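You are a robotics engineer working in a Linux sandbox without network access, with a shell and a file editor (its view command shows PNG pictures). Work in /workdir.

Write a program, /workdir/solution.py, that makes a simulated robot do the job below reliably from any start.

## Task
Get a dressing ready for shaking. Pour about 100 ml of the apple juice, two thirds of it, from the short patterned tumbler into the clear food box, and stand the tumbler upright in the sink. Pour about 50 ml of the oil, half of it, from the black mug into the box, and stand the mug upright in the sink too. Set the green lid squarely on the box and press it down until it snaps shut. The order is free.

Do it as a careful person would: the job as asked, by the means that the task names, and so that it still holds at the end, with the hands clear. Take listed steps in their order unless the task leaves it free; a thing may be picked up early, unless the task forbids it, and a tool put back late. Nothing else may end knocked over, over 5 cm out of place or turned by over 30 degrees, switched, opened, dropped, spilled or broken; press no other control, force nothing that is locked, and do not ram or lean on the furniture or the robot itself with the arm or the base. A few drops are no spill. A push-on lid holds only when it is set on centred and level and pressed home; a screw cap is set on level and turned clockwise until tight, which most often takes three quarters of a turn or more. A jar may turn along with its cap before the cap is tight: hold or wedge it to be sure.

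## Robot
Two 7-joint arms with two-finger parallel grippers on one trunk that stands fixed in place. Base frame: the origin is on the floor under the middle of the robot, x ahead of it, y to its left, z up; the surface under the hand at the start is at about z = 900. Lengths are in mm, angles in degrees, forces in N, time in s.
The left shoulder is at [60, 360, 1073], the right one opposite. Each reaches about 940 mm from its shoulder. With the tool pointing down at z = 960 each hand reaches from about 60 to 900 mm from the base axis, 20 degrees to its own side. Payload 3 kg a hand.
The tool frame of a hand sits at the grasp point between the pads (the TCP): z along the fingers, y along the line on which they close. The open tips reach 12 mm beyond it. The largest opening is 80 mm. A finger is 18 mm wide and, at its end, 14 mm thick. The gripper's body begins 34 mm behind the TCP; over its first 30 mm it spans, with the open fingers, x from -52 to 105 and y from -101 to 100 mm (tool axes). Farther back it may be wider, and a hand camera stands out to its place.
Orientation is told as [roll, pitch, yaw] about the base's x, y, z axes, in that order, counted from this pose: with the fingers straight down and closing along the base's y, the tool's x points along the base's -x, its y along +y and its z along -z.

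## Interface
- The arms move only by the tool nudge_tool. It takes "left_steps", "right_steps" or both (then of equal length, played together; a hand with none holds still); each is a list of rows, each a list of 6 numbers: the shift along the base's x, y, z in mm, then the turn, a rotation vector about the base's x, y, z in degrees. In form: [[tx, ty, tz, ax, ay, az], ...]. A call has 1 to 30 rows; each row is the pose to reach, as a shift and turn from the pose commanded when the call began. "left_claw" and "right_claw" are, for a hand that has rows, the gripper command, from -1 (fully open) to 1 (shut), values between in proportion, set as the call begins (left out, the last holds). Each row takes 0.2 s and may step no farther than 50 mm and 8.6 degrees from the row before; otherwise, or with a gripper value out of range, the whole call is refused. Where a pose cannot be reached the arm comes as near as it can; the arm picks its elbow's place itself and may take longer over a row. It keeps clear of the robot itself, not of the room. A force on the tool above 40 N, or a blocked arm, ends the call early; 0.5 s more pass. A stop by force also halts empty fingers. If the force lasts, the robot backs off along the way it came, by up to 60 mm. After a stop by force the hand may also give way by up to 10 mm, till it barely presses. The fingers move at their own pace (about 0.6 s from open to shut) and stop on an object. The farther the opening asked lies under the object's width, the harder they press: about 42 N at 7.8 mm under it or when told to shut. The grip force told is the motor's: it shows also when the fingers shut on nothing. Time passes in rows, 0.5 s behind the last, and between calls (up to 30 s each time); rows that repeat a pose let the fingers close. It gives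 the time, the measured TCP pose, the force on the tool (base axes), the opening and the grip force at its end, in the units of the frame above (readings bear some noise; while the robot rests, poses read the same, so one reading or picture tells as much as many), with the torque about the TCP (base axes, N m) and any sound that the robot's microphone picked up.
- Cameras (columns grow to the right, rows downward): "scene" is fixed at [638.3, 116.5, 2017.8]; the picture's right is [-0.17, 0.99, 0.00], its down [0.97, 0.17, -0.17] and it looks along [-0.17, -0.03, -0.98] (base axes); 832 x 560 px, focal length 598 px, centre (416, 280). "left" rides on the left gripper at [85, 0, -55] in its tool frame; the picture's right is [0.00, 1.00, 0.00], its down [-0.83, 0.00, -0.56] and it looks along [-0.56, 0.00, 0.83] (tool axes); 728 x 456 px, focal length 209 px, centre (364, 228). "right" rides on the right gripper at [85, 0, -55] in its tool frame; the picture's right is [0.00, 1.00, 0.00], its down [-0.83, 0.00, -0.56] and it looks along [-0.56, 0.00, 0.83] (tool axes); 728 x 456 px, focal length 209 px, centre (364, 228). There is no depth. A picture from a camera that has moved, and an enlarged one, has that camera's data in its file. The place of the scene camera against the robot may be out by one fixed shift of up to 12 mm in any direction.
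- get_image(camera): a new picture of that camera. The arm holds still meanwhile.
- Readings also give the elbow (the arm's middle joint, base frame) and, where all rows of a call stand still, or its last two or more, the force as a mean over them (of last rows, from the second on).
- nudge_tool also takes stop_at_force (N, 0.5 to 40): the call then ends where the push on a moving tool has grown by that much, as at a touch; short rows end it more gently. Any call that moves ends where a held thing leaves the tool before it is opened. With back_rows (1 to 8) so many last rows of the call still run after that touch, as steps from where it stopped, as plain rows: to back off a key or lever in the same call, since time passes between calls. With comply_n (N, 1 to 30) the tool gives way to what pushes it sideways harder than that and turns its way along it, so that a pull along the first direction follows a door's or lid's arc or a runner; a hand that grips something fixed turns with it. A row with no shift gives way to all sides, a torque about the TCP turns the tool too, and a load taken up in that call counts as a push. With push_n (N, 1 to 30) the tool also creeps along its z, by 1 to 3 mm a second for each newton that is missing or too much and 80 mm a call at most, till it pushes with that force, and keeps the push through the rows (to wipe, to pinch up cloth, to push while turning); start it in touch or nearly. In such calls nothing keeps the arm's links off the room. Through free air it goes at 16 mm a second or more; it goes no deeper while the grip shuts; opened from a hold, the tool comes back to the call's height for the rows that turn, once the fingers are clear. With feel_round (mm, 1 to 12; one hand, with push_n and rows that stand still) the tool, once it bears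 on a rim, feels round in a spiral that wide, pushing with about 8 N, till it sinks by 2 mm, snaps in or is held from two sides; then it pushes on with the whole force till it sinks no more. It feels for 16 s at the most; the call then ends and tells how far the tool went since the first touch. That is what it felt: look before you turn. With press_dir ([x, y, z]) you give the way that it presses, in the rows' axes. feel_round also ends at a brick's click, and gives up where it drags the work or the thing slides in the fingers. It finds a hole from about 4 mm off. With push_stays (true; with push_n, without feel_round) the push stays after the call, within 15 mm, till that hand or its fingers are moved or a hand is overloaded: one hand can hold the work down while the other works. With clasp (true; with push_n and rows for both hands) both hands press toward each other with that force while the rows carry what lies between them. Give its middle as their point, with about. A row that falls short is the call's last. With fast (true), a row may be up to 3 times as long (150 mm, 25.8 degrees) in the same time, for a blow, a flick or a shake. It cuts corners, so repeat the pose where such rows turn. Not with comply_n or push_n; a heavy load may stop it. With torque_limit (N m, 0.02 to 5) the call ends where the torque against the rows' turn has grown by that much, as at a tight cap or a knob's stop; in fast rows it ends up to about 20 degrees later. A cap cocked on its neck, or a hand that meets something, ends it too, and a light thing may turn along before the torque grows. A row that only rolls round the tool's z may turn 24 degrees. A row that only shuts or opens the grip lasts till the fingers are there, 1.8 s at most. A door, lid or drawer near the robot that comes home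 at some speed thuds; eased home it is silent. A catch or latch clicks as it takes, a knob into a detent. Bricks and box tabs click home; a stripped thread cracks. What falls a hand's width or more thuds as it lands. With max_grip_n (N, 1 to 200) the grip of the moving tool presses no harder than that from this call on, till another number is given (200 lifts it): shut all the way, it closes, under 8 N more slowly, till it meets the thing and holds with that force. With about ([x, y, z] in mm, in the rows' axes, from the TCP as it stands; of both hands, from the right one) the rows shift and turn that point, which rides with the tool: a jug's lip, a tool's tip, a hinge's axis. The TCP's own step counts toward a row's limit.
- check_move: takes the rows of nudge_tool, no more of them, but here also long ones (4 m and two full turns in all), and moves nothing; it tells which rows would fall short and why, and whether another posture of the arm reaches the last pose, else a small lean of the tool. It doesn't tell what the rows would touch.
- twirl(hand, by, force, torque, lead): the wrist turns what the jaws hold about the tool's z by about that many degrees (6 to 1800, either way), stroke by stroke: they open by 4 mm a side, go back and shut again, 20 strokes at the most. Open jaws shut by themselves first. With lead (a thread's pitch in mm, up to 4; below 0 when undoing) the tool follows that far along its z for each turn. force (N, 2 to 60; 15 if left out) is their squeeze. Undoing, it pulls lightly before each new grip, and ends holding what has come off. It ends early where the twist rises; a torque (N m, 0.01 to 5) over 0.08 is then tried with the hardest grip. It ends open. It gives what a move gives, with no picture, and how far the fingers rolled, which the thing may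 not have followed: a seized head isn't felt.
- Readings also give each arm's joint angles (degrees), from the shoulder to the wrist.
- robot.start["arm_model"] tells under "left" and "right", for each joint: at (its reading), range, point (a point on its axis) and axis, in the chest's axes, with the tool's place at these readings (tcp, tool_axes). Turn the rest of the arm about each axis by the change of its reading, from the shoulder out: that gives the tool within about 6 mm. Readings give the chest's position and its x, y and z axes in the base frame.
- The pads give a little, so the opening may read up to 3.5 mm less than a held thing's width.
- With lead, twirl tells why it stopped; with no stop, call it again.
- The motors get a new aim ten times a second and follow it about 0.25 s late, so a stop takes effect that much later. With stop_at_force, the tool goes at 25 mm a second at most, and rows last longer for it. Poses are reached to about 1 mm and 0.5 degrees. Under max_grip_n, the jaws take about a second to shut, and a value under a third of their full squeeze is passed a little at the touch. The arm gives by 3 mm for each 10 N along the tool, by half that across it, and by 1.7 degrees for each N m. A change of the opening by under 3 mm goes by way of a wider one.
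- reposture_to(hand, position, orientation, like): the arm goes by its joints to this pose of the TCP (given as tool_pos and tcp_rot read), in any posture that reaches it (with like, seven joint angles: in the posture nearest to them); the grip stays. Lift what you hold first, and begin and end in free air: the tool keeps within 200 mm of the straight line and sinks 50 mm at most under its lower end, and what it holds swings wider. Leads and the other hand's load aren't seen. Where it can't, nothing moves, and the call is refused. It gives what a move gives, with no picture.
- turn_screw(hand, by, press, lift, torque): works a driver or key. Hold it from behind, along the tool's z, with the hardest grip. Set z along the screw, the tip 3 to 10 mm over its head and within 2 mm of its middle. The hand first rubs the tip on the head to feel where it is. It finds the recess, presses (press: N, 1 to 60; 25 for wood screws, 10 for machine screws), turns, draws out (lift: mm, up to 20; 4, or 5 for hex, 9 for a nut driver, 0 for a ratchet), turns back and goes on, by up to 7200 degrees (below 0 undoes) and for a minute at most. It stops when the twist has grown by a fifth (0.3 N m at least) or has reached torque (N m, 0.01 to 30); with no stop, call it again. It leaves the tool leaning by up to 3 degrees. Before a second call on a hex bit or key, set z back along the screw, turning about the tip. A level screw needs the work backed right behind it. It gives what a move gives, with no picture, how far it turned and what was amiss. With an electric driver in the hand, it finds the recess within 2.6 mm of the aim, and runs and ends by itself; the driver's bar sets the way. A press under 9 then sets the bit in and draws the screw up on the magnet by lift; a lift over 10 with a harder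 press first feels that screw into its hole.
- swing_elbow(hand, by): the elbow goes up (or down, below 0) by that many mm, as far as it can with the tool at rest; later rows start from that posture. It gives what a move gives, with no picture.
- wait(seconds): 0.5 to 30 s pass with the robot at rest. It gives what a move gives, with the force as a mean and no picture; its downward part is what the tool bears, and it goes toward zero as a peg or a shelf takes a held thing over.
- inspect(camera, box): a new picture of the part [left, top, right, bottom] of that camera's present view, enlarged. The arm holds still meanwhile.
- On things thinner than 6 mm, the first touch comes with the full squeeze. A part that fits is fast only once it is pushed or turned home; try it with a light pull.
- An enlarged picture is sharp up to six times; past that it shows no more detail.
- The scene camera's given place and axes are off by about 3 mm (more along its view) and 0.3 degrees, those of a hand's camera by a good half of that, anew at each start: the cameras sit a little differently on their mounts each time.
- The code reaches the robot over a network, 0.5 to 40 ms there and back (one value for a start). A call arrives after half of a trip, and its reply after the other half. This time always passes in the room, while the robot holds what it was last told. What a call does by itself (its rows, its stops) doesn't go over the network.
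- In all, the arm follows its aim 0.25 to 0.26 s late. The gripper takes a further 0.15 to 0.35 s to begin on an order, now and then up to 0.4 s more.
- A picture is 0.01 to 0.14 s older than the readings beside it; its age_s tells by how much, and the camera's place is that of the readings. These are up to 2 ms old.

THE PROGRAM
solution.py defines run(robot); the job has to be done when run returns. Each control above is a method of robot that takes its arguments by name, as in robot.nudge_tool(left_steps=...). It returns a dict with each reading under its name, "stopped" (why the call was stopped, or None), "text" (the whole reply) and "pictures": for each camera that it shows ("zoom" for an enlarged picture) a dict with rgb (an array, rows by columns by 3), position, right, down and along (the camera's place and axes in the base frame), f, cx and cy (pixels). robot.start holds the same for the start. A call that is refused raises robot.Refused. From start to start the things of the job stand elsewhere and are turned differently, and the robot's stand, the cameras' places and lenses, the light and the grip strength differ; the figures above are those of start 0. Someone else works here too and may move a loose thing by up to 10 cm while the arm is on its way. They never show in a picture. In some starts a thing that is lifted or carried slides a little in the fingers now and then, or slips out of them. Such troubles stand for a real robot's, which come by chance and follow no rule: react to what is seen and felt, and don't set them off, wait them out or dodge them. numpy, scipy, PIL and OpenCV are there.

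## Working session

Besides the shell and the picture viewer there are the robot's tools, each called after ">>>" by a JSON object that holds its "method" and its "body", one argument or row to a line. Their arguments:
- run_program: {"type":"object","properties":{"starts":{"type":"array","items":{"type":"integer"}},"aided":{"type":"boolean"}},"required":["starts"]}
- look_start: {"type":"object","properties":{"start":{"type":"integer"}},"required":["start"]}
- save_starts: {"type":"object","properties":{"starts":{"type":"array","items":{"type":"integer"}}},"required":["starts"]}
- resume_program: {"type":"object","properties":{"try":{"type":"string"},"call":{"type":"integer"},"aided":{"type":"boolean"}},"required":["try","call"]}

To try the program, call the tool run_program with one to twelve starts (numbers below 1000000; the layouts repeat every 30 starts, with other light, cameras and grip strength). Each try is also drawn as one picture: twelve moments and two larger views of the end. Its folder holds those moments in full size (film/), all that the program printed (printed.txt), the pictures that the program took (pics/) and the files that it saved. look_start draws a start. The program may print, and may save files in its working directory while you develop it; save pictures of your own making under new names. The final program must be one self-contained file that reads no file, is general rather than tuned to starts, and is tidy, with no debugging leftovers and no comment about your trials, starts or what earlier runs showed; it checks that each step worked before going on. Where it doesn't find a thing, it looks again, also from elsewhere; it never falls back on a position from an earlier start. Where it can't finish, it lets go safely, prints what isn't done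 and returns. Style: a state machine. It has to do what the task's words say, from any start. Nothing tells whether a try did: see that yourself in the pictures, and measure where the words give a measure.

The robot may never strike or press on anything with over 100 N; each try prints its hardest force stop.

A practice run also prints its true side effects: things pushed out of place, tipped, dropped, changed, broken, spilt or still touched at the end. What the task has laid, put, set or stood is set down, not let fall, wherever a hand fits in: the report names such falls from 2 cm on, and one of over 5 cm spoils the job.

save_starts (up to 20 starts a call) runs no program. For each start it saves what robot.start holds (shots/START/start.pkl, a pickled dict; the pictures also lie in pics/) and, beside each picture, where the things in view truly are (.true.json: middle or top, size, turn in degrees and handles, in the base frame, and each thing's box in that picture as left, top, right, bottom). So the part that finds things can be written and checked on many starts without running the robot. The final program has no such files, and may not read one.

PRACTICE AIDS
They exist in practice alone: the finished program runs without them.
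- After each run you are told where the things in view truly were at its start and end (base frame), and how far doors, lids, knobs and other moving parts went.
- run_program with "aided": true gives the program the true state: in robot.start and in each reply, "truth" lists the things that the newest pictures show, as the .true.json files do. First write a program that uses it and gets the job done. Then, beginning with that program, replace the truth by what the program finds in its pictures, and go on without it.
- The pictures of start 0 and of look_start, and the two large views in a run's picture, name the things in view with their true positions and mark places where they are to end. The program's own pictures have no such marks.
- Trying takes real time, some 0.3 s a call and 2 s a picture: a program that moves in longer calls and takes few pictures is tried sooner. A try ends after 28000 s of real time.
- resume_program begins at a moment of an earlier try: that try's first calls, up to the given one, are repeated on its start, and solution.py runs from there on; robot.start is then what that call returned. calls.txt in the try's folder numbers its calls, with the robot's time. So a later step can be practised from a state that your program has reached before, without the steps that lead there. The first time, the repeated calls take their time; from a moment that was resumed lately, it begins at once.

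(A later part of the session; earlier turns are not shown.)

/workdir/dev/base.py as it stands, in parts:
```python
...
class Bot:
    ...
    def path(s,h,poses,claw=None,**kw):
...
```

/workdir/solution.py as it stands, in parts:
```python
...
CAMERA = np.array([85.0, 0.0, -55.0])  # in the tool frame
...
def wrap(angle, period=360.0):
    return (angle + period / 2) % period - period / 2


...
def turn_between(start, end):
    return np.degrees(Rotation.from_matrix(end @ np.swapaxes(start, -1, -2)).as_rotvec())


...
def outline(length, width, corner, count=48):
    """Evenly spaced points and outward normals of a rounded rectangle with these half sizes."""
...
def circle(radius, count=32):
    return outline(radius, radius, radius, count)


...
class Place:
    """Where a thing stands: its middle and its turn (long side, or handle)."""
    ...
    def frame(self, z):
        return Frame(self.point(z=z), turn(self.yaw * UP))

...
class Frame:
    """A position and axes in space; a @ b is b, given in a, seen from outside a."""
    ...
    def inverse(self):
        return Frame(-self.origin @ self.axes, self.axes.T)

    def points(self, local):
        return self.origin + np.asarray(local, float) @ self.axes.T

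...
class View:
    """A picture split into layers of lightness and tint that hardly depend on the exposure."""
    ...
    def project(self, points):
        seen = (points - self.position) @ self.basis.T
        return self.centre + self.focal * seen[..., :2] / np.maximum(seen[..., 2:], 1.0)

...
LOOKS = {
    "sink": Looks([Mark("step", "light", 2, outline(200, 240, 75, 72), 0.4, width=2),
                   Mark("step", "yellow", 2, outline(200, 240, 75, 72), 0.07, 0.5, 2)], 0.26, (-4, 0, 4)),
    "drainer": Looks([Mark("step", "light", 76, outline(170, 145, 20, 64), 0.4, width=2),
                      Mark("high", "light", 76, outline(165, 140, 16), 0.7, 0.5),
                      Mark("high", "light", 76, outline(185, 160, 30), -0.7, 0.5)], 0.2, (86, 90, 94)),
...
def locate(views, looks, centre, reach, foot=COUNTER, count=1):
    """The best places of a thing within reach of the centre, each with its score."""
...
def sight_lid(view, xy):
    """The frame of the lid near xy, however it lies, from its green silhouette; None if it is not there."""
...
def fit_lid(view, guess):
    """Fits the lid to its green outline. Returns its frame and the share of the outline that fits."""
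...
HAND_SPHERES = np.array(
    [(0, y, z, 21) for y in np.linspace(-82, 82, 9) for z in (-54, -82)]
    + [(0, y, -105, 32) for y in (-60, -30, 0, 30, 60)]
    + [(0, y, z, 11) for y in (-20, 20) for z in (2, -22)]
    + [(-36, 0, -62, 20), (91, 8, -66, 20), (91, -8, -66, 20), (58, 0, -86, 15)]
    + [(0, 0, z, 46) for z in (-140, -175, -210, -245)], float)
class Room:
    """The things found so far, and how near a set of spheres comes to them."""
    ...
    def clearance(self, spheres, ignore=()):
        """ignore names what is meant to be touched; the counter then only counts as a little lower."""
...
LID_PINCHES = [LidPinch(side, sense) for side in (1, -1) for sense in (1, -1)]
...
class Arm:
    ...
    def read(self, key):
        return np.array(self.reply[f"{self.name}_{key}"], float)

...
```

View /tmp/e1.png

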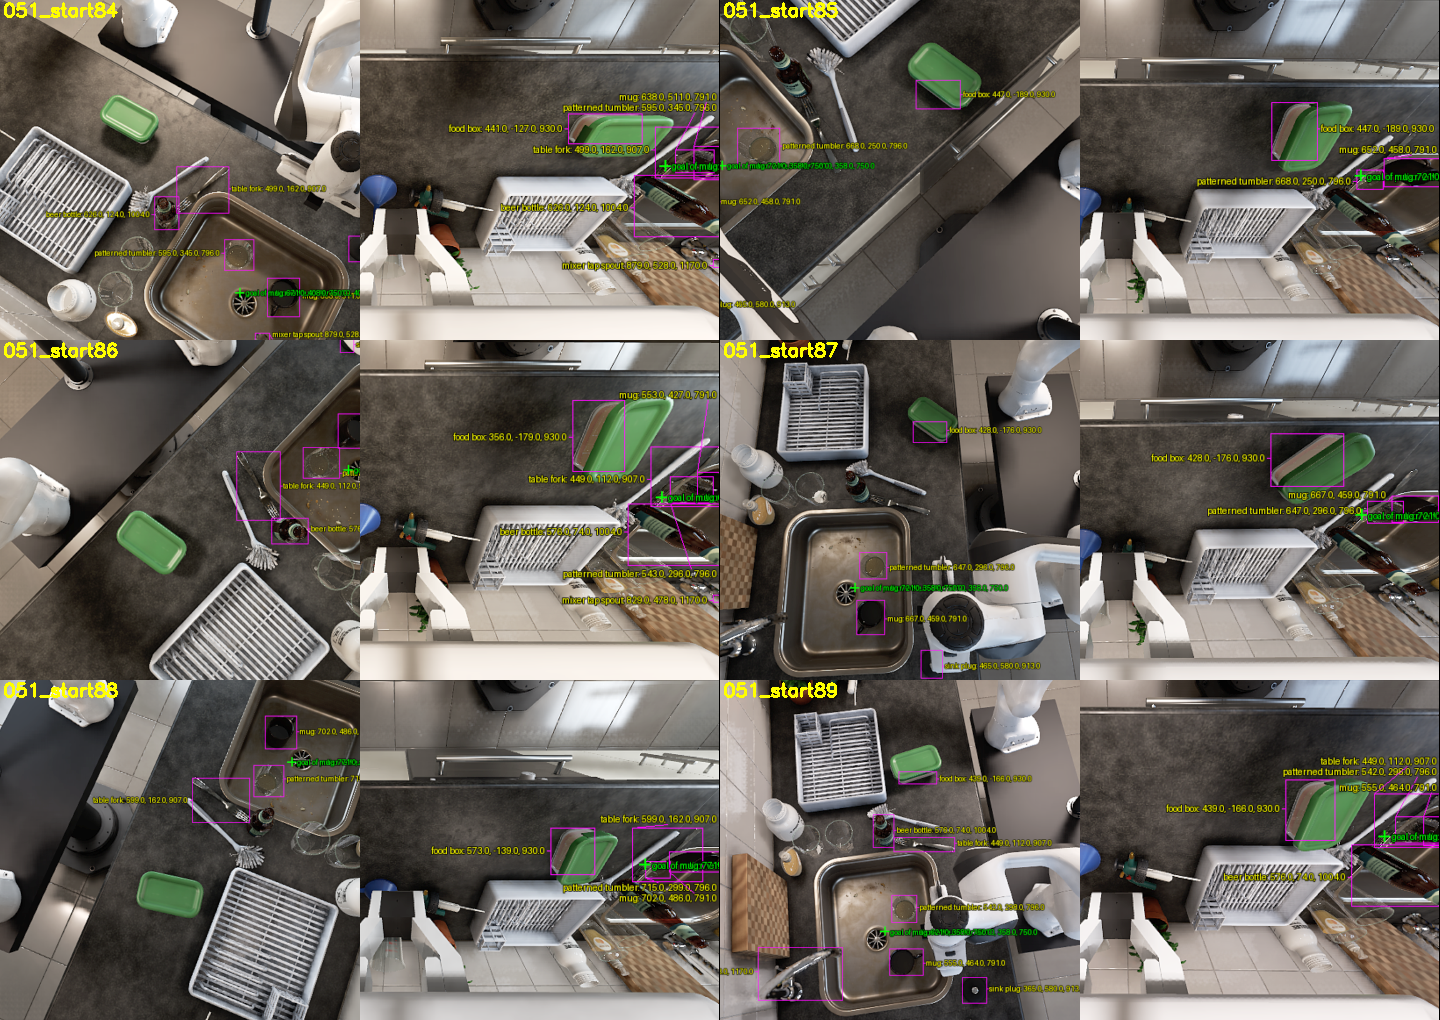

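View /tmp/e2.png

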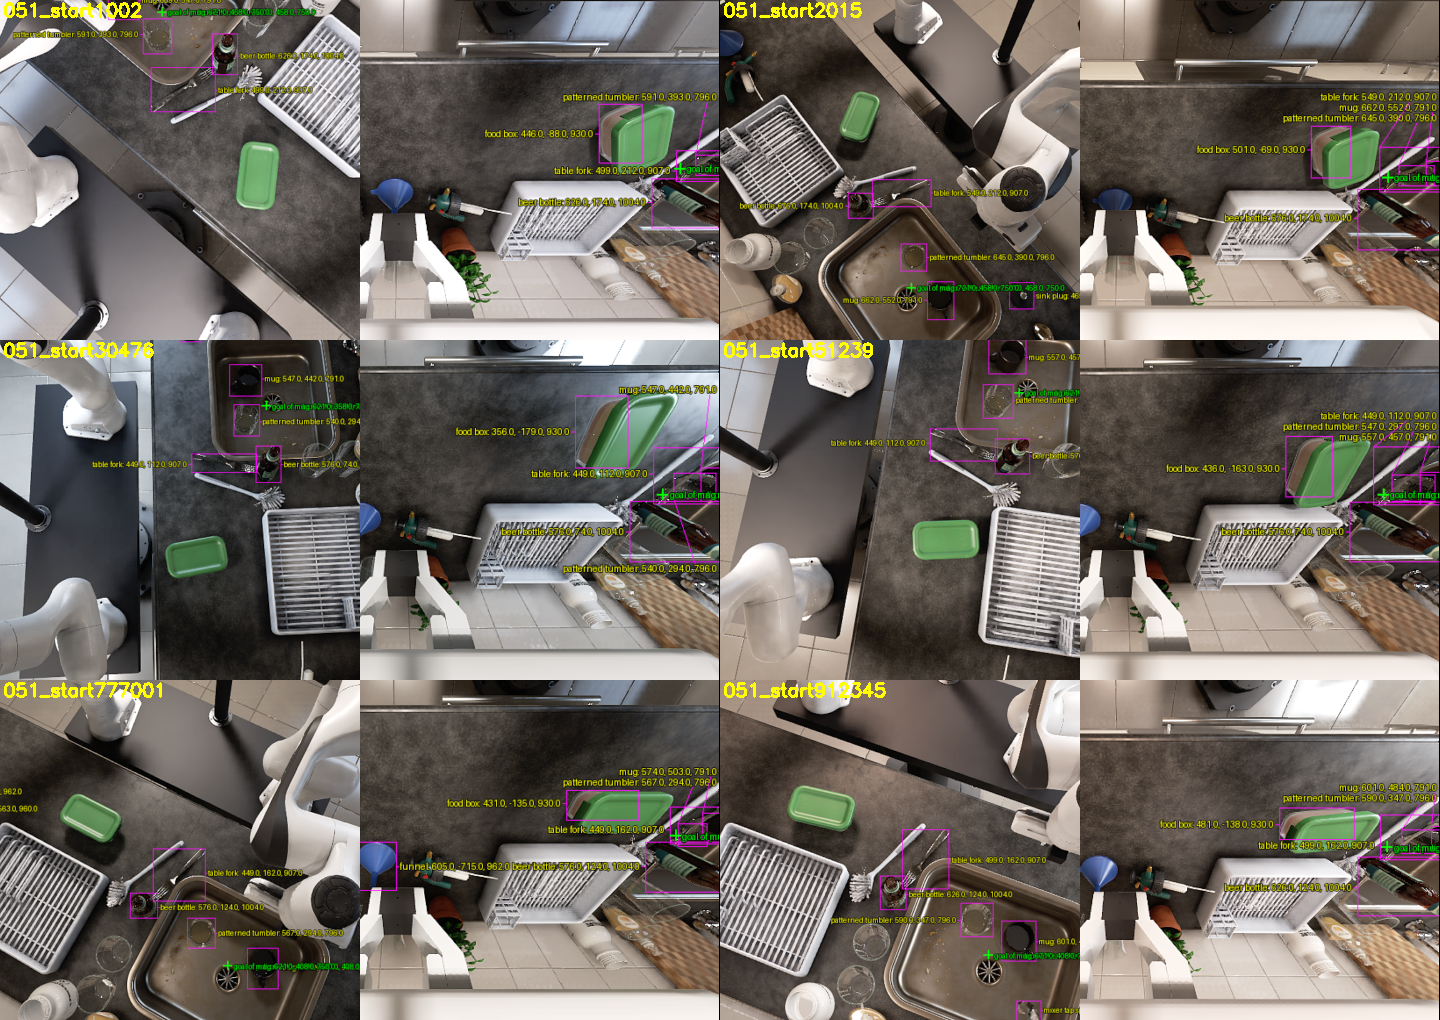

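```bash
cd /workdir/runs/051_start1002/pics; python - <<'E'
import cv2,numpy as np
fs=['110_zoom','114_right','127_zoom','129_zoom','131_right','139_zoom','141_right','148_zoom','150_right','158_zoom','160_right','166_zoom']
ims=[]
for f in fs:
    a=cv2.imread(f+'.png'); a=cv2.resize(a,(480,300),interpolation=cv2.INTER_AREA); a=(255*(a/255.)**0.8).astype(np.uint8)
    cv2.putText(a,f,(3,16),0,.6,(0,255,255),2); ims.append(a)
cv2.imwrite('/tmp/m1002.png',np.vstack([np.hstack(ims[i:i+3]) for i in range(0,12,3)]))
E
cat 129_zoom.json | head -c 900
```

```text
{"position": [517.1, -126.8, 1169.7], "right": [-1.0, 0.0001, 0.0012], "down": [0.0004, 0.9692, 0.2464], "along": [-0.0012, 0.2464, -0.9692], "f": 417.9, "cx": 364.0, "cy": 336.0, "age_s": 0.028}
```

View /tmp/m1002.png

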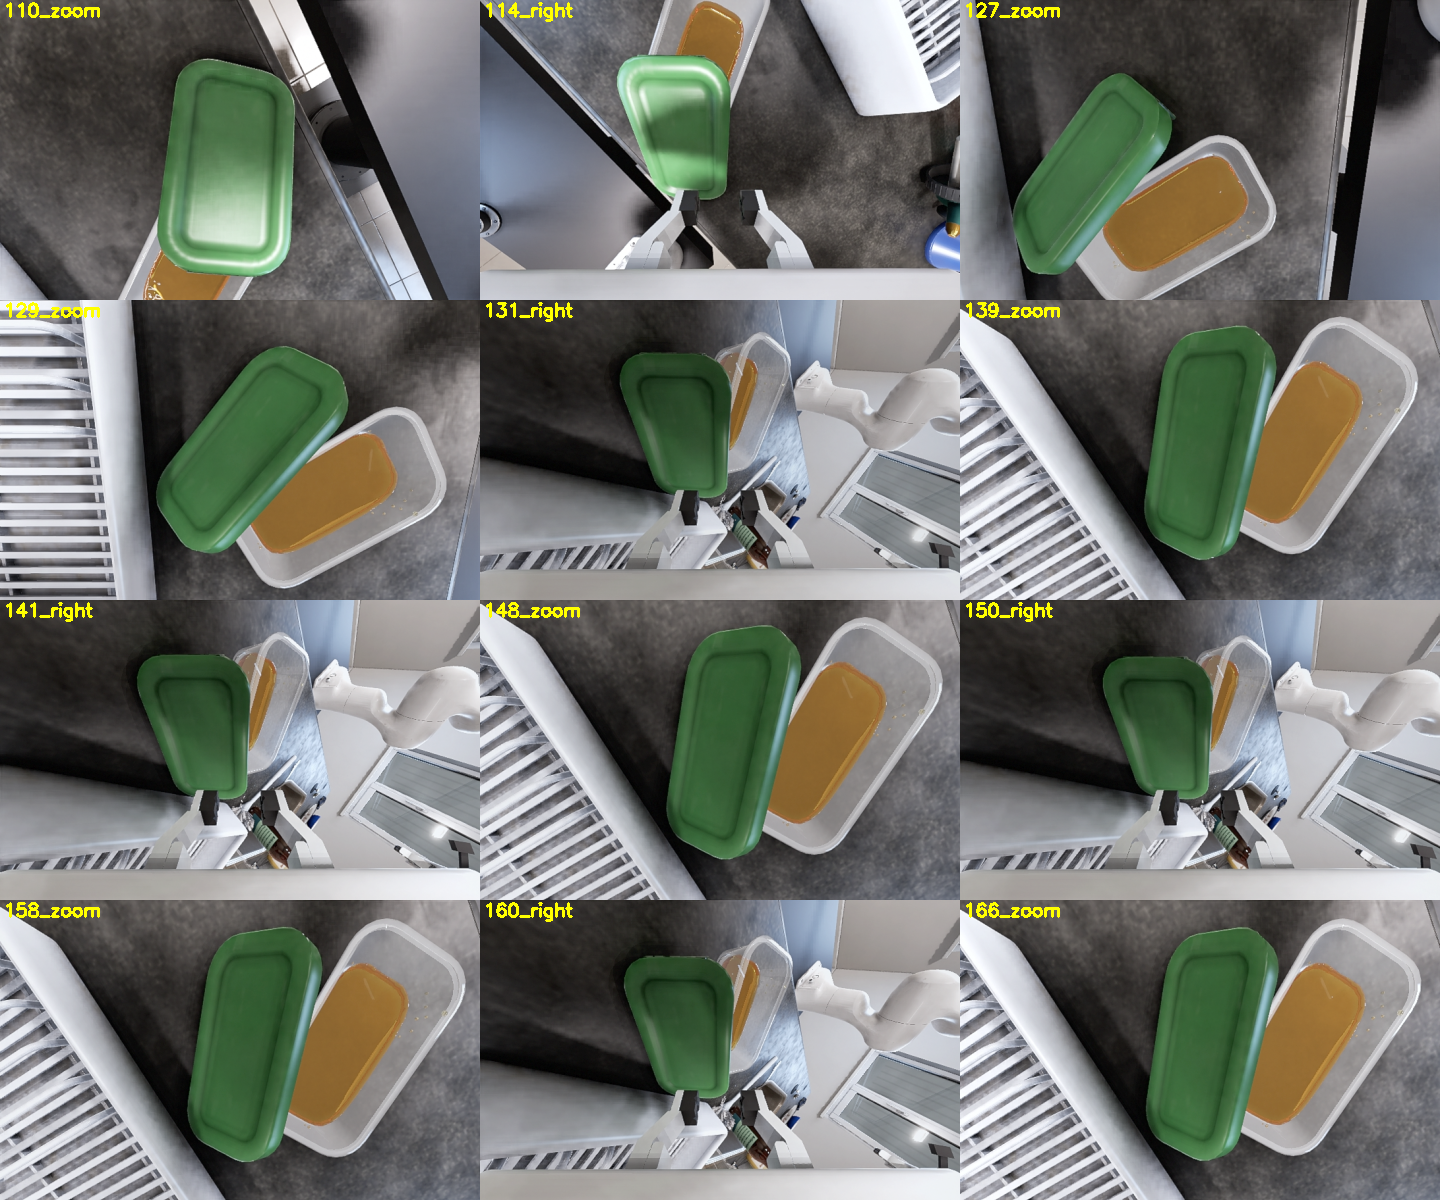

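```bash
cd /workdir; cat > /tmp/c1002.py <<'E'
import sys,json,numpy as np,cv2
sys.path.insert(0,'/workdir')
from solution import *
P='/workdir/runs/051_start1002/pics/'
def load(f):
    j=json.load(open(P+f+'.json')); j['rgb']=cv2.imread(P+f+'.png')[...,::-1]; return j
C=np.array([[0,1,0],[-0.829,0,-0.559],[-0.559,0,0.829]])
room=Room(); room.places={'drainer':Place(np.array([748.,-127]),90),'box':Place(np.array([441.,-91]),-148)}
for z,f in (('129_zoom','131_right'),('139_zoom','141_right'),('148_zoom','150_right'),('158_zoom','160_right'),('166_zoom','168_right')):
    lid=sight_lid(View(load(z)),np.array([510.,-110]))
    j=load(f); B=np.array([j['right'],j['down'],j['along']]); axes=B.T@C; tcp=np.array(j['position'])-axes@CAMERA
    out=lid.axes[:,2]
    print(f,'lid',lid.origin.round(),round(lid.tilt),out.round(2),'tcp',tcp.round(),'toolz',axes[:,2].round(2))
    for d in (0,45,52,60):
        s=HAND_SPHERES.copy(); s[:,:3]=s[:,:3]@axes.T+tcp-d*out
        c=np.array([room.clearance(x[None],['box','counter','right']) for x in s]); k=c.argmin()
        print('   ',d,round(c[k],1),HAND_SPHERES[k],s[k,:3].round())
# drainer as surveyed
views=[(View(load('002_right')),np.array([480,-220])),(View(load('006_left')),np.array([550,400])),(View(load('008_left')),np.array([720,-20]))]
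for v,f in views: print([(p.xy.round(),p.yaw,round(s,2)) for p,s in locate([v],LOOKS['drainer'],f,280,count=2)])
print(locate([View(load('012_left'))],LOOKS['drainer'],np.array([748.,-127]),70))
E
python /tmp/c1002.py; python - <<'E'
import json,glob
for f in sorted(glob.glob('/workdir/shots/*/pics/*scene.true.json'))[:40]:
    t=json.load(open(f))
    t=t if isinstance(t,list) else t.get('things',t)
    d=[x for x in t if 'drainer' in str(x)[:80]]
    if d: print(d[0]); break
E
```

```text
131_right lid [ 517. -127.  939.] 41 [ 0.49 -0.43  0.76] tcp [ 531. -138. 1025.] toolz [-0.45  0.39 -0.8 ]
    0 20.6 [  0. -82. -54.  21.] [ 605. -202. 1020.]
    45 0.4 [  0. -82. -54.  21.] [ 583. -183.  985.]
    52 2.6 [  0. -82. -54.  21.] [ 579. -180.  980.]
    60 2.8 [  0. -82. -82.  21.] [ 588. -187.  997.]
141_right lid [ 517. -127.  939.] 41 [ 0.49 -0.43  0.76] tcp [ 529. -138. 1024.] toolz [-0.45  0.4  -0.8 ]
    0 18.1 [  0. -82. -54.  21.] [ 603. -202. 1017.]
    45 1.6 [  0. -82. -54.  21.] [ 581. -183.  983.]
    52 4.3 [  0. -82. -82.  21.] [ 590. -191. 1000.]
    60 2.0 [  0. -82. -82.  21.] [ 586. -188.  994.]
150_right lid [ 517. -128.  939.] 41 [ 0.49 -0.43  0.76] tcp [ 530. -140. 1024.] toolz [-0.45  0.39 -0.8 ]
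    0 20.1 [  0. -82. -54.  21.] [ 604. -204. 1019.]
    45 1.0 [  0. -82. -54.  21.] [ 582. -185.  985.]
    52 3.3 [  0. -82. -54.  21.] [ 579. -182.  980.]
    60 2.8 [  0. -82. -82.  21.] [ 587. -189.  996.]
160_right lid [ 517. -128.  939.] 40 [ 0.49 -0.43  0.76] tcp [ 530. -141. 1025.] toolz [-0.44  0.4  -0.81]
    0 20.4 [  0. -82. -54.  21.] [ 604. -205. 1019.]
    45 1.0 [  0. -82. -54.  21.] [ 582. -186.  985.]
    52 3.3 [  0. -82. -54.  21.] [ 579. -183.  980.]
    60 3.1 [  0. -82. -82.  21.] [ 587. -191.  996.]
168_right lid [ 517. -128.  939.] 41 [ 0.49 -0.43  0.76] tcp [ 530. -139. 1025.] toolz [-0.45  0.4  -0.8 ]
    0 19.8 [  0. -82. -54.  21.] [ 603. -203. 1019.]
    45 1.7 [  0. -82. -54.  21.] [ 581. -184.  985.]
    52 4.1 [  0. -82. -54.  21.] [ 578. -181.  979.]
    60 3.1 [  0. -82. -82.  21.] [ 587. -189.  996.]
[(array([ 710., -127.]), np.float64(90.4), 0.38), (array([ 711., -286.]), np.float64(91.0), 0.23)]
[(array([624., 419.]), np.float64(90.0), 0.28), (array([625., 477.]), np.float64(90.0), 0.24)]
[(array([ 728., -130.]), np.float64(90.8), 0.42), (array([727., -23.]), np.float64(90.4), 0.25)]
[(Place(xy=array([ 746.9, -128.1]), yaw=np.float64(90.0)), 0.5139153003692627)]
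{'name': 'dish drainer', 'centre': [798.0, -177.0, 950.0], 'size': [340.0, 290.0, 100.0], 'yaw': -90.0, 'tilt': 0, 'foot_top_z': [900.0, 1000.0], 'box': [107, 352, 348, 560]}
```

```bash
cd /workdir; cat src/dbg.py; grep -n "DEV" src/d_job.py; grep -n "def take_lid" -A48 src/d_job.py; cat dev/s.sh
```

```text
import pickle, sys
np.set_printoptions(precision=1, suppress=True, linewidth=200)
DEV = dict(n=0, T={}, tag='', f=open('log.txt', 'w'))
TN = {'tumbler':'patterned tumbler','mug':'mug','box':'food box','lid':'lid','sink':'sink bowl','bottle':'beer bottle','drainer':'dish drainer'}
def log(*a):
    print(*[round(float(x),2) if isinstance(x,(float,np.floating)) else x for x in a], file=DEV['f'], flush=True)
def note(arm, stopped):
    ex=[l for l in arm.reply['text'].split('\n') if not l.startswith(('left_','right_','chest','time','stopped in')) and 'joints allow' not in l and 'truth' not in l]
    if ex or (stopped and 'changed by as much' not in stopped): log('  NOTE t',arm.reply['time'],ex,stopped and stopped[:90],arm.read('tool_pos'))
def stage(job, state):
    DEV['tag']=state.__name__; log('==',state.__name__,max(job.left.reply['time'],job.right.reply['time']))
def keep(arm, reply):
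    DEV['n']+=1
    p=list(reply['pictures'].values())[0]
    pickle.dump(dict(p,truth=reply.get('truth',[]),reply={k:v for k,v in arm.reply.items() if k.startswith(('left','right','time'))}),open(f"{DEV['n']:02d}_{DEV['tag']}.pkl",'wb'))
    for x in reply.get('truth',[]):
        x=dict({'yaw':0},**x); c=np.array(x.get('centre',x.get('top')),float); n=x['name']; o=DEV['T'].get(n)
        if n=='tall glass': DEV.setdefault('G',[]).append(c); continue
        if o is not None and n not in ('lid','patterned tumbler','mug') and (np.linalg.norm(c-o['c'])>2 or abs(x['yaw']-o['yaw'])>2): log('   moved',n,o['c'],'->',c,x['yaw'],'tilt',x.get('tilt'))
        DEV['T'][n]=dict(x,c=c)
    T=DEV['T']
    if DEV['tag'] in('aim','pour','stand_in_sink') and arm.width<12:
        for n in ('patterned tumbler','mug'):
            if n in T and T[n]['c'][2]>960: log('   INHAND',n,(T[n]['c']-arm.measured()[:3])@axes_of(arm.measured()),'tilt',T[n]['tilt'])
    if 'lid' in T and 'food box' in T and distance(T['lid']['c'],T['food box']['c'])<40:
        b,l=T['food box'],T['lid']; d=l['c']-b['c']; y=arm.pose[3]*0+l['yaw']+wrap(b['yaw']-l['yaw'],180)
        log('   LID-BOX',DEV['n'],'a %.1f v %.1f z %.1f'%(d@heading(y),d@heading(y+90),l['c'][2]),'dyaw',wrap(l['yaw']-b['yaw'],180),'tilt',l['tilt'],'lidyaw',l['yaw'])
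def seen(job, name, place, score, foot):
    t=DEV['T'].get(TN.get(name)); e=''
    if name=='glass' and DEV.get('G'): e=min((place.xy-g[:2] for g in DEV['G']),key=np.linalg.norm)
    if t is not None:
        e=np.r_[place.xy-t['c'][:2]+(17*heading(t['yaw'])[:2] if name=='mug' else 0)]
        if name in('box','lid'): e=np.r_[e,wrap(place.yaw-t['yaw'],180)]
        if name=='mug': e=(e,t['yaw']%360)
        if name=='lid': e=(e,t['tilt'])
    log('   seen',DEV['n'],name,place.xy,float(place.yaw),'score',float(score),foot,'err',e)
def first_state(job):
    if 'lean' in MODE:
        job.waiting=[]; job.to_do=['snap the lid on']; A=np.array
        job.room.places={'sink':Place(A([721.,358])),'drainer':Place(A([798.,-227]),90),'box':Place(A([430.,-177.6]),38.1),'bottle 1':Place(A([676.,74])),'glass 1':Place(A([810.,75]))}
        job.leads={'lid':[A([435.,-168]),A([490.,-371])]}; job.lid_spot=A([490.,-371]); job.tab=heading(38); job.failures=1
        return job.take_lid
    if 'flip' in MODE:
        job.waiting=[]; job.to_do=['snap the lid on']; A=np.array
        job.room.places={'sink':Place(A([621.,408])),'drainer':Place(A([698.,-177]),90),'box':Place(A([329.,-173]),0),'bottle 1':Place(A([576.,124])),'glass 1':Place(A([710.,125]))}
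        job.leads={'lid':[A([429.,-321])]}; job.lid_spot=A([390.,-321])
        return (lambda: experiment(job)) if 'exp' in MODE else job.take_lid
    if 'lid' in MODE: job.waiting=[]; job.to_do=['snap the lid on']
    if 'edge' in MODE:
        def staged():
            del job.lay_lid
            arm,box,pinch=job.right,job.room.places['box'],job.lid_pinch
            out=max((heading(box.yaw+a) for a in (90,-90)),key=lambda v:-v[1]-0.3*v[0])
            z=out*np.sin(np.radians(82))+UP*np.cos(np.radians(82)); best=None
            for sg in (1,-1):
                x=sg*np.cross(UP,out); lid=Frame(box.point(z=958)+60*out,np.c_[x,np.cross(z,x),z]); t=lid@pinch.held.inverse()
                if best is None or t.origin[2]>best.origin[2]: best=t
            goal=arm.pose_for(best.origin,best.axes); log('stage',goal)
            arm.travel(job.room,shifted(goal,30*UP+20*out),pinch.spheres(),['counter'],speed=100); arm.feel(goal,6)
            arm.grip(30); job.lid_pinch=None; arm.picture()
            arm.move([drawn_back(arm.pose,40),shifted(drawn_back(arm.pose,40),120*UP)],speed=60); arm.picture()
            job.leads['lid']=[best.origin[:2]]
            return job.take_lid
        job.lay_lid=staged
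    if 'moved' in MODE:
        rng=np.random.default_rng(int(job.left.pose[0]*10))
        def once(name,what):
            orig=getattr(job,name); done=set()
            def f():
                if job.cup not in done:
                    done.add(job.cup); n=what or job.cup.name; d=95*heading(rng.uniform(0,360))[:2]; log('CORRUPT',n,d)
                    if n=='box': job.room.places[n]=Place(job.room.places[n].xy+d,job.room.places[n].yaw+rng.uniform(-30,30))
                    else: job.leads[n]=[job.leads[n][0]+d]
                return orig()
            f.__name__=name; setattr(job,name,f)
        once('take_cup',None); once('aim','box'); once('take_lid','lid'); once('lay_lid','box')
    if 'giveup' in MODE:
        def broken(): raise Trouble('staged')
        job.waiting=[MUG]; job.to_do=['stand the mug in the sink','snap the lid on']
        job.stand_in_sink=job.lay_lid=broken
    if 'dry' in MODE:
        def pour(): job.left.picture(); job.tick_off(f'pour the {job.cup.liquid}'); return job.stand_in_sink
        job.pour=pour
    return job.survey
def prepare(robot):
    if 'arm_model' not in robot.start: robot.start['arm_model']={'left': {'at': [6.71, -4.14, 3.94, 102.0, 0.33, 82.11, 10.54], 'range': [[-164.0, 164.0], [-99.0, 99.0], [-164.0, 164.0], [6.0, 174.0], [-164.0, 164.0], [-33.0, 179.0], [-209.0, 119.0]], 'point': [[60.0, 360.0, 0.0], [60.0, 360.0, 0.0], [37.3, 362.7, 315.2], [118.2, 347.5, 321.1], [503.1, 275.0, 350.3], [503.1, 275.0, 350.3], [589.7, 258.8, 243.3]], 'axis': [[0.0, 0.0, -1.0], [0.1168, 0.9932, 0.0], [0.0717, -0.0084, -0.9974], [0.1845, 0.9828, 0.005], [-0.9737, 0.1821, 0.1369], [0.1837, 0.983, -0.0008], [-0.0003, 0.0009, 1.0]], 'slides': [False, False, False, False, False, False, False], 'tcp': [589.7, 258.7, 143.3], 'tool_axes': [[-1.0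, 0.0009, -0.0003], [0.0009, 1.0, -0.0009], [0.0003, -0.0009, -1.0]]}, 'right': {'at': [13.51, -10.04, 5.72, 107.25, 1.01, 82.74, 19.03], 'range': [[-164.0, 164.0], [-99.0, 99.0], [-164.0, 164.0], [6.0, 174.0], [-164.0, 164.0], [-33.0, 179.0], [-209.0, 119.0]], 'point': [[60.0, -360.0, 0.0], [60.0, -360.0, 0.0], [6.4, -372.9, 311.2], [83.1, -346.0, 325.5], [452.6, -217.1, 358.8], [452.6, -217.1, 358.8], [535.8, -188.4, 251.8]], 'axis': [[0.0, 0.0, 1.0], [-0.2337, 0.9723, 0.0], [-0.1695, -0.0407, 0.9847], [-0.3279, 0.9445, -0.0174], [0.9378, 0.3233, -0.1264], [-0.3259, 0.9454, 0.0001], [0.0, 0.0001, -1.0]], 'slides': [False, False, False, False, False, False, False], 'tcp': [535.8, -188.4, 151.8], 'tool_axes': [[-1.0, 0.0002, 0.0], [0.0002, 1.0, 0.0001], [0.0, 0.0001, -1.0]]}}
def experiment(job):
    arm,room=job.right,job.room
    def rel(tag):
        arm.picture(); l=DEV['T']['lid']; m=arm.measured()
        log(tag,'t',arm.reply['time'],'inhand',(l['c']-m[:3])@axes_of(m),'tilt',l['tilt'],'w',arm.width,'f',float(arm.read('grip_force')),'z',m[2],arm.read('wrist_force'))
    job.take_lid(); rel('lifted')
    low=arm.pose
    for k in range(2):
        arm.weigh(3.0); rel('held')
    for k in range(5):
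        arm.move([shifted(low,(40,-60,0))+[0,0,0,40,0,0]],speed=130); rel('out')
        arm.move([low],speed=130); rel('back')
    return None
41:        state = first_state(self)  # DEV
43:            stage(self, state)  # DEV
74:                seen(self, name, place, score, foot)  # DEV
85:        seen(self, name, found, score, "stands")  # DEV
124:            seen(self, name, found[0][1], found[0][0], COUNTER)  # DEV
133:                seen(self, kind, place, score, COUNTER)  # DEV
139:        seen(self, "drainer", place, score, COUNTER)  # DEV
149:            log("handle", mug.yaw, evidence.max() / evidence[np.abs(wrap(angles - mug.yaw)) > 30].max())  # DEV
220:        seen(self, "box", found, score, "CHECK")  # DEV
244:            log("POURED", cup.name, tilt, self.poured[cup], "full", self.full[cup])  # DEV
256:        log("floor", arm.pose[2] - route[-1][2])  # DEV
280:        seen(self, "lid", lid.place, lid.tilt, lid.origin[2])  # DEV
301:        log("again", again and again.origin - lid.origin)  # DEV
307:        log("lid touch", (arm.pose - touch)[:3] @ out)  # DEV
310:        log("lid width", arm.width, pinch)  # DEV
338:        right.picture()  # DEV
340:        left.picture()  # DEV
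343:        left.picture()  # DEV
345:        left.picture(); log("corner width", left.width, left.read("wrist_force"))  # DEV
356:        arm.picture()  # DEV
361:        arm.picture()  # DEV
363:        arm.picture(); log("laid", arm.pose)  # DEV
365:        arm.picture()  # DEV
370:        arm.picture()  # DEV
387:        seen(self, "lid", lid.place, share, lid.tilt)  # DEV
395:        log("lid set", arm.pose[2] - goal[2])  # DEV
398:        arm.picture()  # DEV
416:        log("pushed", distance(arm.pose, inside), arm.heard_snap)  # DEV
418:        arm.picture()  # DEV
430:            log("pressed", force, arm.pose[2], arm.heard_snap)  # DEV
436:                arm.picture()  # DEV
452:        self.left.picture(); self.right.picture()  # DEV
529:    prepare(robot)  # DEV
286:    def take_lid(self):
287-        """Pinches the lid by its border or, if it is upside down, by its skirt."""
288-        arm, room = self.right, self.room
289-        self.park(self.left)
290-        lid = self.find_lid()
291-        if lid.tilt < 4 and np.linalg.norm(lid.origin - room.places["box"].point(z=BOX_TOP)) < 10:
292-            return self.press_lid
293-        upright = lid.tilt < 90
294-        pinch = plan_lid(arm, room, LID_PINCHES, lid)[0] if upright else plan_turnover(arm, room, lid)
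295-        if pinch is None or abs(lid.tilt - 90) < 35:
296-            self.draw_flat(lid)
297-            raise Trouble("the lid could not be pinched as it lay")
298-        touch, out = pinch.taking(arm, lid), lid.axes[:, 2] * (1 if upright else -1)
299-        arm.travel(room, shifted(touch, 60 * out), ignore=["lid"], opening=30)
300-        again = sight_lid(arm.picture(), lid.origin[:2])
301-        log("again", again and again.origin - lid.origin)  # DEV
302-        if again is None or distance(again.origin, lid.origin) > 10:
303-            raise Trouble("the lid is no longer where it was")
304-        arm.move([shifted(touch, 15 * out)], speed=100)
305-        if not arm.feel(shifted(touch, -10 * out), 2, speed=10) or (arm.pose - touch)[:3] @ out > 8:
306-            raise Trouble("the fingers did not meet the lid where they should")
307-        log("lid touch", (arm.pose - touch)[:3] @ out)  # DEV
308-        arm.move([shifted(arm.pose, -pinch.PRESS * out)])
309-        arm.grip(0)
310-        log("lid width", arm.width, pinch)  # DEV
311-        if not (7 < arm.width < 16 if upright else 1 < arm.width < 5):
312-            raise Trouble("the fingers missed the lid's edge")
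313-        self.lid_pinch, self.turnover = (pinch, None) if upright else (None, pinch)
314-        self.taken_from = arm.pose
315-        del room.places["lid"]
316-        arm.move([shifted(arm.pose, (30 + 50 * np.linalg.norm(out[:2])) * UP)], speed=80)
317-        return self.lay_lid if upright else self.pass_lid
318-
319-    def draw_flat(self, lid):
320-        """Draws the top of a lid that leans or stands on its edge toward free counter, till it lies down."""
321-        arm, room = self.right, self.room
322-        top = max(lid.points([(0, 50, 0), (0, -50, 0), (86, 0, 0), (-86, 0, 0)]), key=lambda point: point[2])
323-        ways = np.outer((1, -1), heading(bearing(lid.axes[:, 2])))
324-        for way in ways:
325-            lying = lid.origin + 70 * way
326-            if room.on_open_counter(lying[:2]) and room.clearance(np.r_[lying, 15][None], ["lid"]) > 0:
327-                start = np.r_[top[:2], max(top[2], BOX_TOP + 22) + 45] - 35 * way
328-                behind = [arm.pose_for(start, turn(bearing(closing) * UP) @ FINGERS_DOWN) for closing in ways]
329-                if arm.reach(room, behind, opening=0) and not arm.feel(shifted(arm.pose, -50 * UP), 2):
330-                    arm.feel(shifted(arm.pose, 90 * way), 3)
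331-                    self.leads["lid"] = [lying[:2]]
332-                return
333-
334-    def pass_lid(self):
#!/bin/bash
# short report of runs
for d in /workdir/runs/$1_start*; do echo "### $(basename $d)"; grep -E "${2:-POURED|LID-BOX|pressed|NOTE|moved|recover|floor}" $d/log.txt | grep -v "dish brush" | sed 's/stopped in row .. (right hand): the force on the tool changed by as much as was asked; the//' | cut -c1-${3:-170}; done
```

```bash
cd /workdir; for r in 049_start62 049_start64 049_start66 051_start84 051_start2015; do echo $r; tail -n +60 runs/$r/calls.txt | awk '{printf "%s %s %s | ", $1,$2,substr($4,1,3)}'; echo; ls runs/$r/pics | grep png | tail -4 | tr '\n' ' '; echo; done
```

```text
049_start62
60 320.6 nud | 61 323.3 nud | 62 353.8 wai | 63 359.4 nud | 64 363.9 nud | 65 367.0 nud | 66 368.9 nud | 67 370.5 nud | 68 373.2 nud | 69 373.2 get | 70 377.4 nud | 71 381.4 nud | 72 381.4 ins | 73 386.2 nud | 74 386.2 get | 75 388.1 nud | 76 390.7 nud | 77 391.8 nud | 78 393.7 nud | 79 395.9 nud | 80 399.8 nud | 81 399.8 get | 82 403.0 nud | 83 405.2 nud | 84 407.1 nud | 85 408.6 nud | 86 410.7 nud | 87 413.6 nud | 88 417.4 nud | 89 419.3 nud | 90 421.6 nud | 91 425.6 nud | 92 426.9 nud | 93 428.4 nud | 94 431.3 nud | 95 435.0 nud | 96 436.9 nud | 97 439.2 nud | 98 444.3 nud | 99 445.8 nud | 100 450.1 nud | 
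091_left.png 094_zoom.png 096_right.png 104_right.png 
049_start64
60 325.6 nud | 61 328.7 nud | 62 330.6 nud | 63 332.1 nud | 64 334.9 nud | 65 334.9 get | 66 337.3 nud | 67 340.4 nud | 68 340.4 ins | 69 346.1 nud | 70 346.2 get | 71 347.9 nud | 72 350.6 nud | 73 351.7 nud | 74 353.6 nud | 75 355.1 nud | 76 358.4 nud | 77 358.4 get | 78 361.7 nud | 79 363.3 nud | 80 365.0 nud | 81 366.6 nud | 82 368.7 nud | 83 371.6 nud | 84 375.3 nud | 85 377.2 nud | 86 379.6 nud | 87 383.5 nud | 88 384.8 nud | 89 386.3 nud | 90 389.3 nud | 91 393.0 nud | 92 394.9 nud | 93 397.2 nud | 94 401.9 nud | 95 403.5 nud | 96 408.4 nud | 
086_left.png 089_zoom.png 091_right.png 099_right.png 
049_start66
60 272.9 nud | 61 275.6 nud | 62 306.1 wai | 63 312.6 nud | 64 315.5 nud | 65 346.0 wai | 66 352.5 nud | 67 355.4 nud | 68 385.9 wai | 69 392.4 nud | 70 393.2 nud | 71 395.9 nud | 72 426.4 wai | 73 431.6 nud | 74 435.6 nud | 75 437.8 nud | 76 439.8 nud | 77 441.3 nud | 78 443.8 nud | 79 443.8 get | 80 446.4 nud | 81 449.4 nud | 82 449.4 ins | 83 454.0 nud | 84 454.0 get | 85 455.8 nud | 86 458.5 nud | 87 459.6 nud | 88 461.6 nud | 89 463.1 nud | 90 466.8 nud | 91 466.8 get | 92 470.0 nud | 93 471.9 nud | 94 473.8 nud | 95 475.3 nud | 96 477.5 nud | 97 480.4 nud | 98 484.1 nud | 99 486.0 nud | 100 488.3 nud | 101 492.3 nud | 102 493.6 nud | 103 495.1 nud | 104 498.1 nud | 105 501.8 nud | 106 503.7 nud | 107 506.0 nud | 108 509.7 nud | 109 511.0 nud | 110 514.4 nud | 111 517.3 nud | 112 521.0 nud | 113 522.9 nud | 114 525.2 nud | 115 529.0 nud | 116 530.4 nud | 117 531.9 nud | 118 534.8 nud | 119 538.5 nud | 120 540.4 nud | 121 542.9 nud | 122 547.7 nud | 123 549.2 nud | 124 553.2 nud | 125 556.9 nud | 
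104_left.png 108_zoom.png 110_right.png 117_right.png 
051_start84
60 304.9 nud | 61 307.6 nud | 62 338.1 wai | 63 344.7 nud | 64 347.4 nud | 65 377.9 wai | 66 383.4 nud | 67 387.7 nud | 68 390.8 nud | 69 392.7 nud | 70 394.2 nud | 71 397.0 nud | 72 397.0 get | 73 399.4 nud | 74 402.4 nud | 75 402.4 ins | 76 407.6 nud | 77 407.6 get | 78 409.4 nud | 79 412.0 nud | 80 413.1 nud | 81 415.2 nud | 82 416.8 nud | 83 420.2 nud | 84 420.3 get | 85 423.4 nud | 86 425.3 nud | 87 427.3 nud | 88 428.8 nud | 89 430.9 nud | 90 433.8 nud | 91 437.6 nud | 92 439.5 nud | 93 441.8 nud | 94 445.7 nud | 95 447.0 nud | 96 448.6 nud | 97 451.5 nud | 98 455.2 nud | 99 457.1 nud | 100 459.5 nud | 101 463.1 nud | 102 464.4 nud | 103 467.7 nud | 104 470.7 nud | 105 474.4 nud | 106 476.3 nud | 107 478.6 nud | 108 482.2 nud | 109 483.5 nud | 110 485.0 nud | 111 488.0 nud | 112 491.7 nud | 113 493.6 nud | 114 495.9 nud | 115 500.8 nud | 116 502.3 nud | 117 505.9 nud | 
094_left.png 098_zoom.png 100_right.png 107_right.png 
051_start2015
60 315.1 nud | 61 317.0 nud | 62 318.5 nud | 63 321.2 nud | 64 321.2 get | 65 325.6 nud | 66 329.1 nud | 67 329.1 ins | 68 333.8 nud | 69 333.8 get | 70 335.6 nud | 71 338.4 nud | 72 339.5 nud | 73 341.4 nud | 74 342.9 nud | 75 344.9 nud | 76 346.9 nud | 77 348.4 nud | 78 349.7 nud | 79 351.8 nud | 80 351.9 ins | 81 354.5 nud | 82 354.5 get | 83 356.3 nud | 84 359.0 nud | 85 360.1 nud | 86 362.0 nud | 87 363.6 nud | 88 368.2 nud | 89 368.3 get | 90 371.3 nud | 91 374.3 nud | 92 376.2 nud | 93 377.7 nud | 94 379.9 nud | 95 382.8 nud | 96 386.5 nud | 97 388.4 nud | 98 390.8 nud | 99 395.2 nud | 100 397.7 nud | 101 400.6 nud | 102 402.0 nud | 103 403.5 nud | 104 406.4 nud | 105 410.1 nud | 106 412.1 nud | 107 414.4 nud | 108 419.1 nud | 109 420.7 nud | 110 425.8 nud |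 
089_right.png 101_zoom.png 103_right.png 111_right.png 
```

```bash
cd /workdir; cat > /tmp/lay.py <<'E'
import sys,json,glob,numpy as np,cv2
sys.path.insert(0,'/workdir')
from solution import *
np.set_printoptions(precision=1,suppress=True,linewidth=200)
T={60:(477,-135,19),61:(434,-132,-91),62:(582,-79,86),63:(427,-178,38),64:(287,-76,80),65:(505,-72,-150),66:(480,-150,-90),67:(394,-63,0),68:(386,-146,-26),69:(380,-150,-90),70:(411,-172,145),71:(424,-92,-159),72:(441,-91,-148),73:(459,-195,-174),74:(329,-173,0),75:(483,-134,96),76:(466,-68,18),77:(498,-58,8),78:(390,-96,-2),79:(432,-124,160),80:(428,-89,-177),81:(531,-88,35),82:(452,-86,155),83:(458,-153,11),84:(438,-133,94),85:(449,-187,-171),86:(359,-182,-174),87:(426,-175,141),88:(572,-141,11),89:(433,-162,10),2015:(505,-72,-150),30476:(359,-182,-174),51239:(433,-162,10),777001:(434,-132,-91),912345:(483,-134,96)}
C=np.array([[0,1,0],[-0.829,0,-0.559],[-0.559,0,0.829]])
ims=[]
for s,(x,y,yaw) in T.items():
    d=[d for d in glob.glob(f'runs/0[45]*_start{s}') if d[5:8] in('049','050','051')][0]
    f=sorted(glob.glob(d+'/pics/*_right.png'))[-1]
    j=json.load(open(f[:-3]+'json')); j['rgb']=cv2.imread(f)[...,::-1]; v=View(j)
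    B=np.array([j['right'],j['down'],j['along']]); axes=B.T@C; tool=Frame(np.array(j['position'])-axes@CAMERA,axes)
    (p,sc),=locate([v],LOOKS['box'],np.array([x,y],float),40)
    best=max(((fit_lid(v,tool@pi.held),pi) for pi in LID_PINCHES),key=lambda r:r[0][1])
    (lid,share),pi=best
    h=(tool@pi.held).inverse()@lid
    e=np.r_[p.xy-(x,y),0]@tool.axes
    n=open(d+'/printed.txt').read().count('press_lid')
    print(s,'retries',n,'yaw',yaw,'boxerr(tool)',e[:2],round(wrap(p.yaw-yaw,180),1),'sc %.2f'%sc,'pinch',pi.side,pi.sense,'share %.2f'%share,'held',h.origin,turn_between(np.eye(3),h.axes))
    if s in(62,64,66,84,2015,69):
        a=cv2.resize(cv2.imread(f),None,fx=2,fy=2,interpolation=cv2.INTER_CUBIC)
        for pl,col in((p,(0,0,255)),(Place(np.array([x,y],float),yaw),(255,128,0))):
            for q in v.project(pl.frame(960).points(np.c_[outline(81,45,26)[0],np.zeros(48)])): cv2.circle(a,tuple(np.int32(2*q+1)),1,col,-1)
        a=a[100:700,400:1050].copy(); cv2.putText(a,str(s),(3,20),0,.7,(0,255,255),2); ims.append(cv2.resize(a,None,fx=.75,fy=.75))
cv2.imwrite('/tmp/lay.png',np.vstack([np.hstack(ims[:3]),np.hstack(ims[3:])]))
E
python /tmp/lay.py
```

```text
60 retries 0 yaw 19 boxerr(tool) [ 1.4 -2.3] 0.5 sc 0.57 pinch 1 1 share 0.91 held [ 3.4 -1.4  0.6] [ 0.9  0.5 -0.5]
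61 retries 0 yaw -91 boxerr(tool) [0. 0.] 0.1 sc 0.53 pinch -1 1 share 0.85 held [ 2.4 -0.4  1.7] [1.7 0.5 0.5]
62 retries 1 yaw 86 boxerr(tool) [-2.6 -1.5] 0.1 sc 0.47 pinch 1 1 share 0.62 held [ 1.3 -3.4  5.3] [12.   0.9 -3.5]
63 retries 0 yaw 38 boxerr(tool) [-1.2 -1.7] 1.3 sc 0.50 pinch 1 1 share 0.95 held [ 0.9 -2.1  2.8] [-1.7  3.1 -1.1]
64 retries 1 yaw 80 boxerr(tool) [1.6 2.4] 0.7 sc 0.44 pinch 1 1 share 0.69 held [-0.5 -2.2  6.3] [ 5.2  1.7 -3.7]
65 retries 0 yaw -150 boxerr(tool) [-0.3  0.5] -1.2 sc 0.49 pinch 1 -1 share 0.61 held [-0.3 -1.1  0.6] [-0.3  1.3  0.6]
66 retries 3 yaw -90 boxerr(tool) [-1.4  0. ] 0.0 sc 0.52 pinch 1 1 share 0.68 held [ 2.4 -3.4  1.9] [ 4.2  2.1 -4.7]
67 retries 0 yaw 0 boxerr(tool) [-0.5  0.6] -0.6 sc 0.45 pinch 1 -1 share 0.92 held [-2.4 -0.4  0.6] [-0.6  2.6  0.2]
68 retries 0 yaw -26 boxerr(tool) [-2.5 -0.5] -0.7 sc 0.52 pinch 1 -1 share 0.90 held [-3.9  0.3  0.6] [ 2.2 -0.5  0.4]
69 retries 0 yaw -90 boxerr(tool) [0.6 1.1] 0.0 sc 0.54 pinch -1 1 share 0.68 held [-2.5  1.6 -0.3] [1.7 0.6 0.5]
70 retries 0 yaw 145 boxerr(tool) [-1.9  0.8] -0.4 sc 0.48 pinch 1 -1 share 0.88 held [-4.7  0.7 -1. ] [ 1.4 -1.   0.8]
71 retries 0 yaw -159 boxerr(tool) [0.6 1.8] -0.9 sc 0.50 pinch 1 -1 share 0.86 held [-0.  -1.4  2.8] [ 1.8 -0.2  0.5]
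72 retries 0 yaw -148 boxerr(tool) [0.  1.1] -0.5 sc 0.53 pinch 1 1 share 0.95 held [2.4 2.  1.3] [ 0.8  0.5 -0.9]
73 retries 0 yaw -174 boxerr(tool) [0. 0.] 0.6 sc 0.56 pinch 1 1 share 0.91 held [1.  0.3 2.8] [-1.  -0.6 -0.1]
74 retries 0 yaw 0 boxerr(tool) [1.5 1.1] 0.0 sc 0.50 pinch 1 -1 share 0.85 held [-0.5 -0.1 -0.9] [ 0.2 -0.4  0.3]
75 retries 0 yaw 96 boxerr(tool) [-1.5  0.7] -0.6 sc 0.50 pinch -1 1 share 0.63 held [ 2.1  0.6 -2.6] [-1.7  0.8  0.1]
76 retries 0 yaw 18 boxerr(tool) [-0.6  1.3] 0.0 sc 0.45 pinch 1 -1 share 0.76 held [-1.6 -1.6 -0.3] [ 2.5 -1.1  1.3]
77 retries 0 yaw 8 boxerr(tool) [ 0.1 -0.6] 0.1 sc 0.51 pinch 1 -1 share 0.72 held [-0.7 -0.8  3.2] [ 2.  -0.6  1.1]
78 retries 0 yaw -2 boxerr(tool) [0.6 0.6] 1.1 sc 0.54 pinch 1 1 share 0.84 held [2.9 0.2 0.9] [-0.   0.6 -0.7]
79 retries 0 yaw 160 boxerr(tool) [-1.9  1.9] -0.7 sc 0.44 pinch 1 -1 share 0.76 held [-1.5 -0.2 -2. ] [ 0.3 -0.5  0.1]
80 retries 0 yaw -177 boxerr(tool) [ 0.6 -0.5] -0.9 sc 0.47 pinch 1 1 share 0.91 held [-1.5  0.3  4.1] [-1.1 -0.6 -0.8]
81 retries 0 yaw 35 boxerr(tool) [-0.2  2.3] -0.5 sc 0.43 pinch 1 -1 share 0.67 held [-2.4 -1.9 -4.6] [-0.2  2.7  0.2]
82 retries 0 yaw 155 boxerr(tool) [1.4 1. ] -0.5 sc 0.48 pinch 1 -1 share 0.76 held [ 1.7 -0.2  1. ] [-1.8  0.3  0.4]
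83 retries 0 yaw 11 boxerr(tool) [ 0.4 -2.1] -1.7 sc 0.51 pinch -1 1 share 0.89 held [ 0.2 -1.2  2.8] [ 0.3 -0.3  0.1]
84 retries 3 yaw 94 boxerr(tool) [-0.8 -0.7] -0.1 sc 0.49 pinch 1 1 share 0.65 held [ 3.6 -3.7  0.7] [ 6.7  2.1 -4.6]
85 retries 0 yaw -171 boxerr(tool) [-1.9 -0.8] 0.0 sc 0.55 pinch -1 -1 share 0.88 held [-2.4  0.7  1.6] [ 0.4  0.2 -0.1]
86 retries 0 yaw -174 boxerr(tool) [-1.9  2.4] 0.6 sc 0.48 pinch -1 1 share 0.81 held [ 3.4  1.8 -1.1] [ 0.7 -0.5  0.1]
87 retries 0 yaw 141 boxerr(tool) [-0.7  1.3] 0.3 sc 0.50 pinch 1 1 share 0.46 held [ 3.6 -0.3 -6.2] [-0.8  5.4 -0.5]
88 retries 0 yaw 11 boxerr(tool) [ 1.1 -0.7] -1.1 sc 0.51 pinch -1 1 share 0.81 held [-0.5 -0.6  0.9] [1.3 0.9 0.3]
89 retries 0 yaw 10 boxerr(tool) [-2.  -2.3] 0.5 sc 0.52 pinch 1 1 share 0.93 held [ 0.4 -1.6  1.6] [ 0.6  1.6 -0.2]
2015 retries 1 yaw -150 boxerr(tool) [-2.2  2.1] 0.6 sc 0.46 pinch 1 -1 share 0.78 held [-3.7 -1.1 -2. ] [ 0.2 -0.   0.5]
30476 retries 0 yaw -174 boxerr(tool) [-0.7  1.9] 0.6 sc 0.54 pinch 1 -1 share 0.85 held [-0.9 -1.4 -0.4] [1.3 0.5 0.4]
51239 retries 0 yaw 10 boxerr(tool) [-0.3 -1.6] -0.7 sc 0.48 pinch 1 -1 share 0.78 held [-0.8 -0.1  3. ] [ 1.8 -0.8  1.2]
777001 retries 0 yaw -91 boxerr(tool) [ 3.4 -1.5] 0.1 sc 0.53 pinch 1 -1 share 0.76 held [-0.9  0.7  0.1] [-0.7 -1.   0.6]
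912345 retries 0 yaw 96 boxerr(tool) [ 1.5 -0.7] 0.6 sc 0.43 pinch 1 -1 share 0.64 held [ 0.9 -0.6  0.8] [ 1.4 -1.2  0.2]
```

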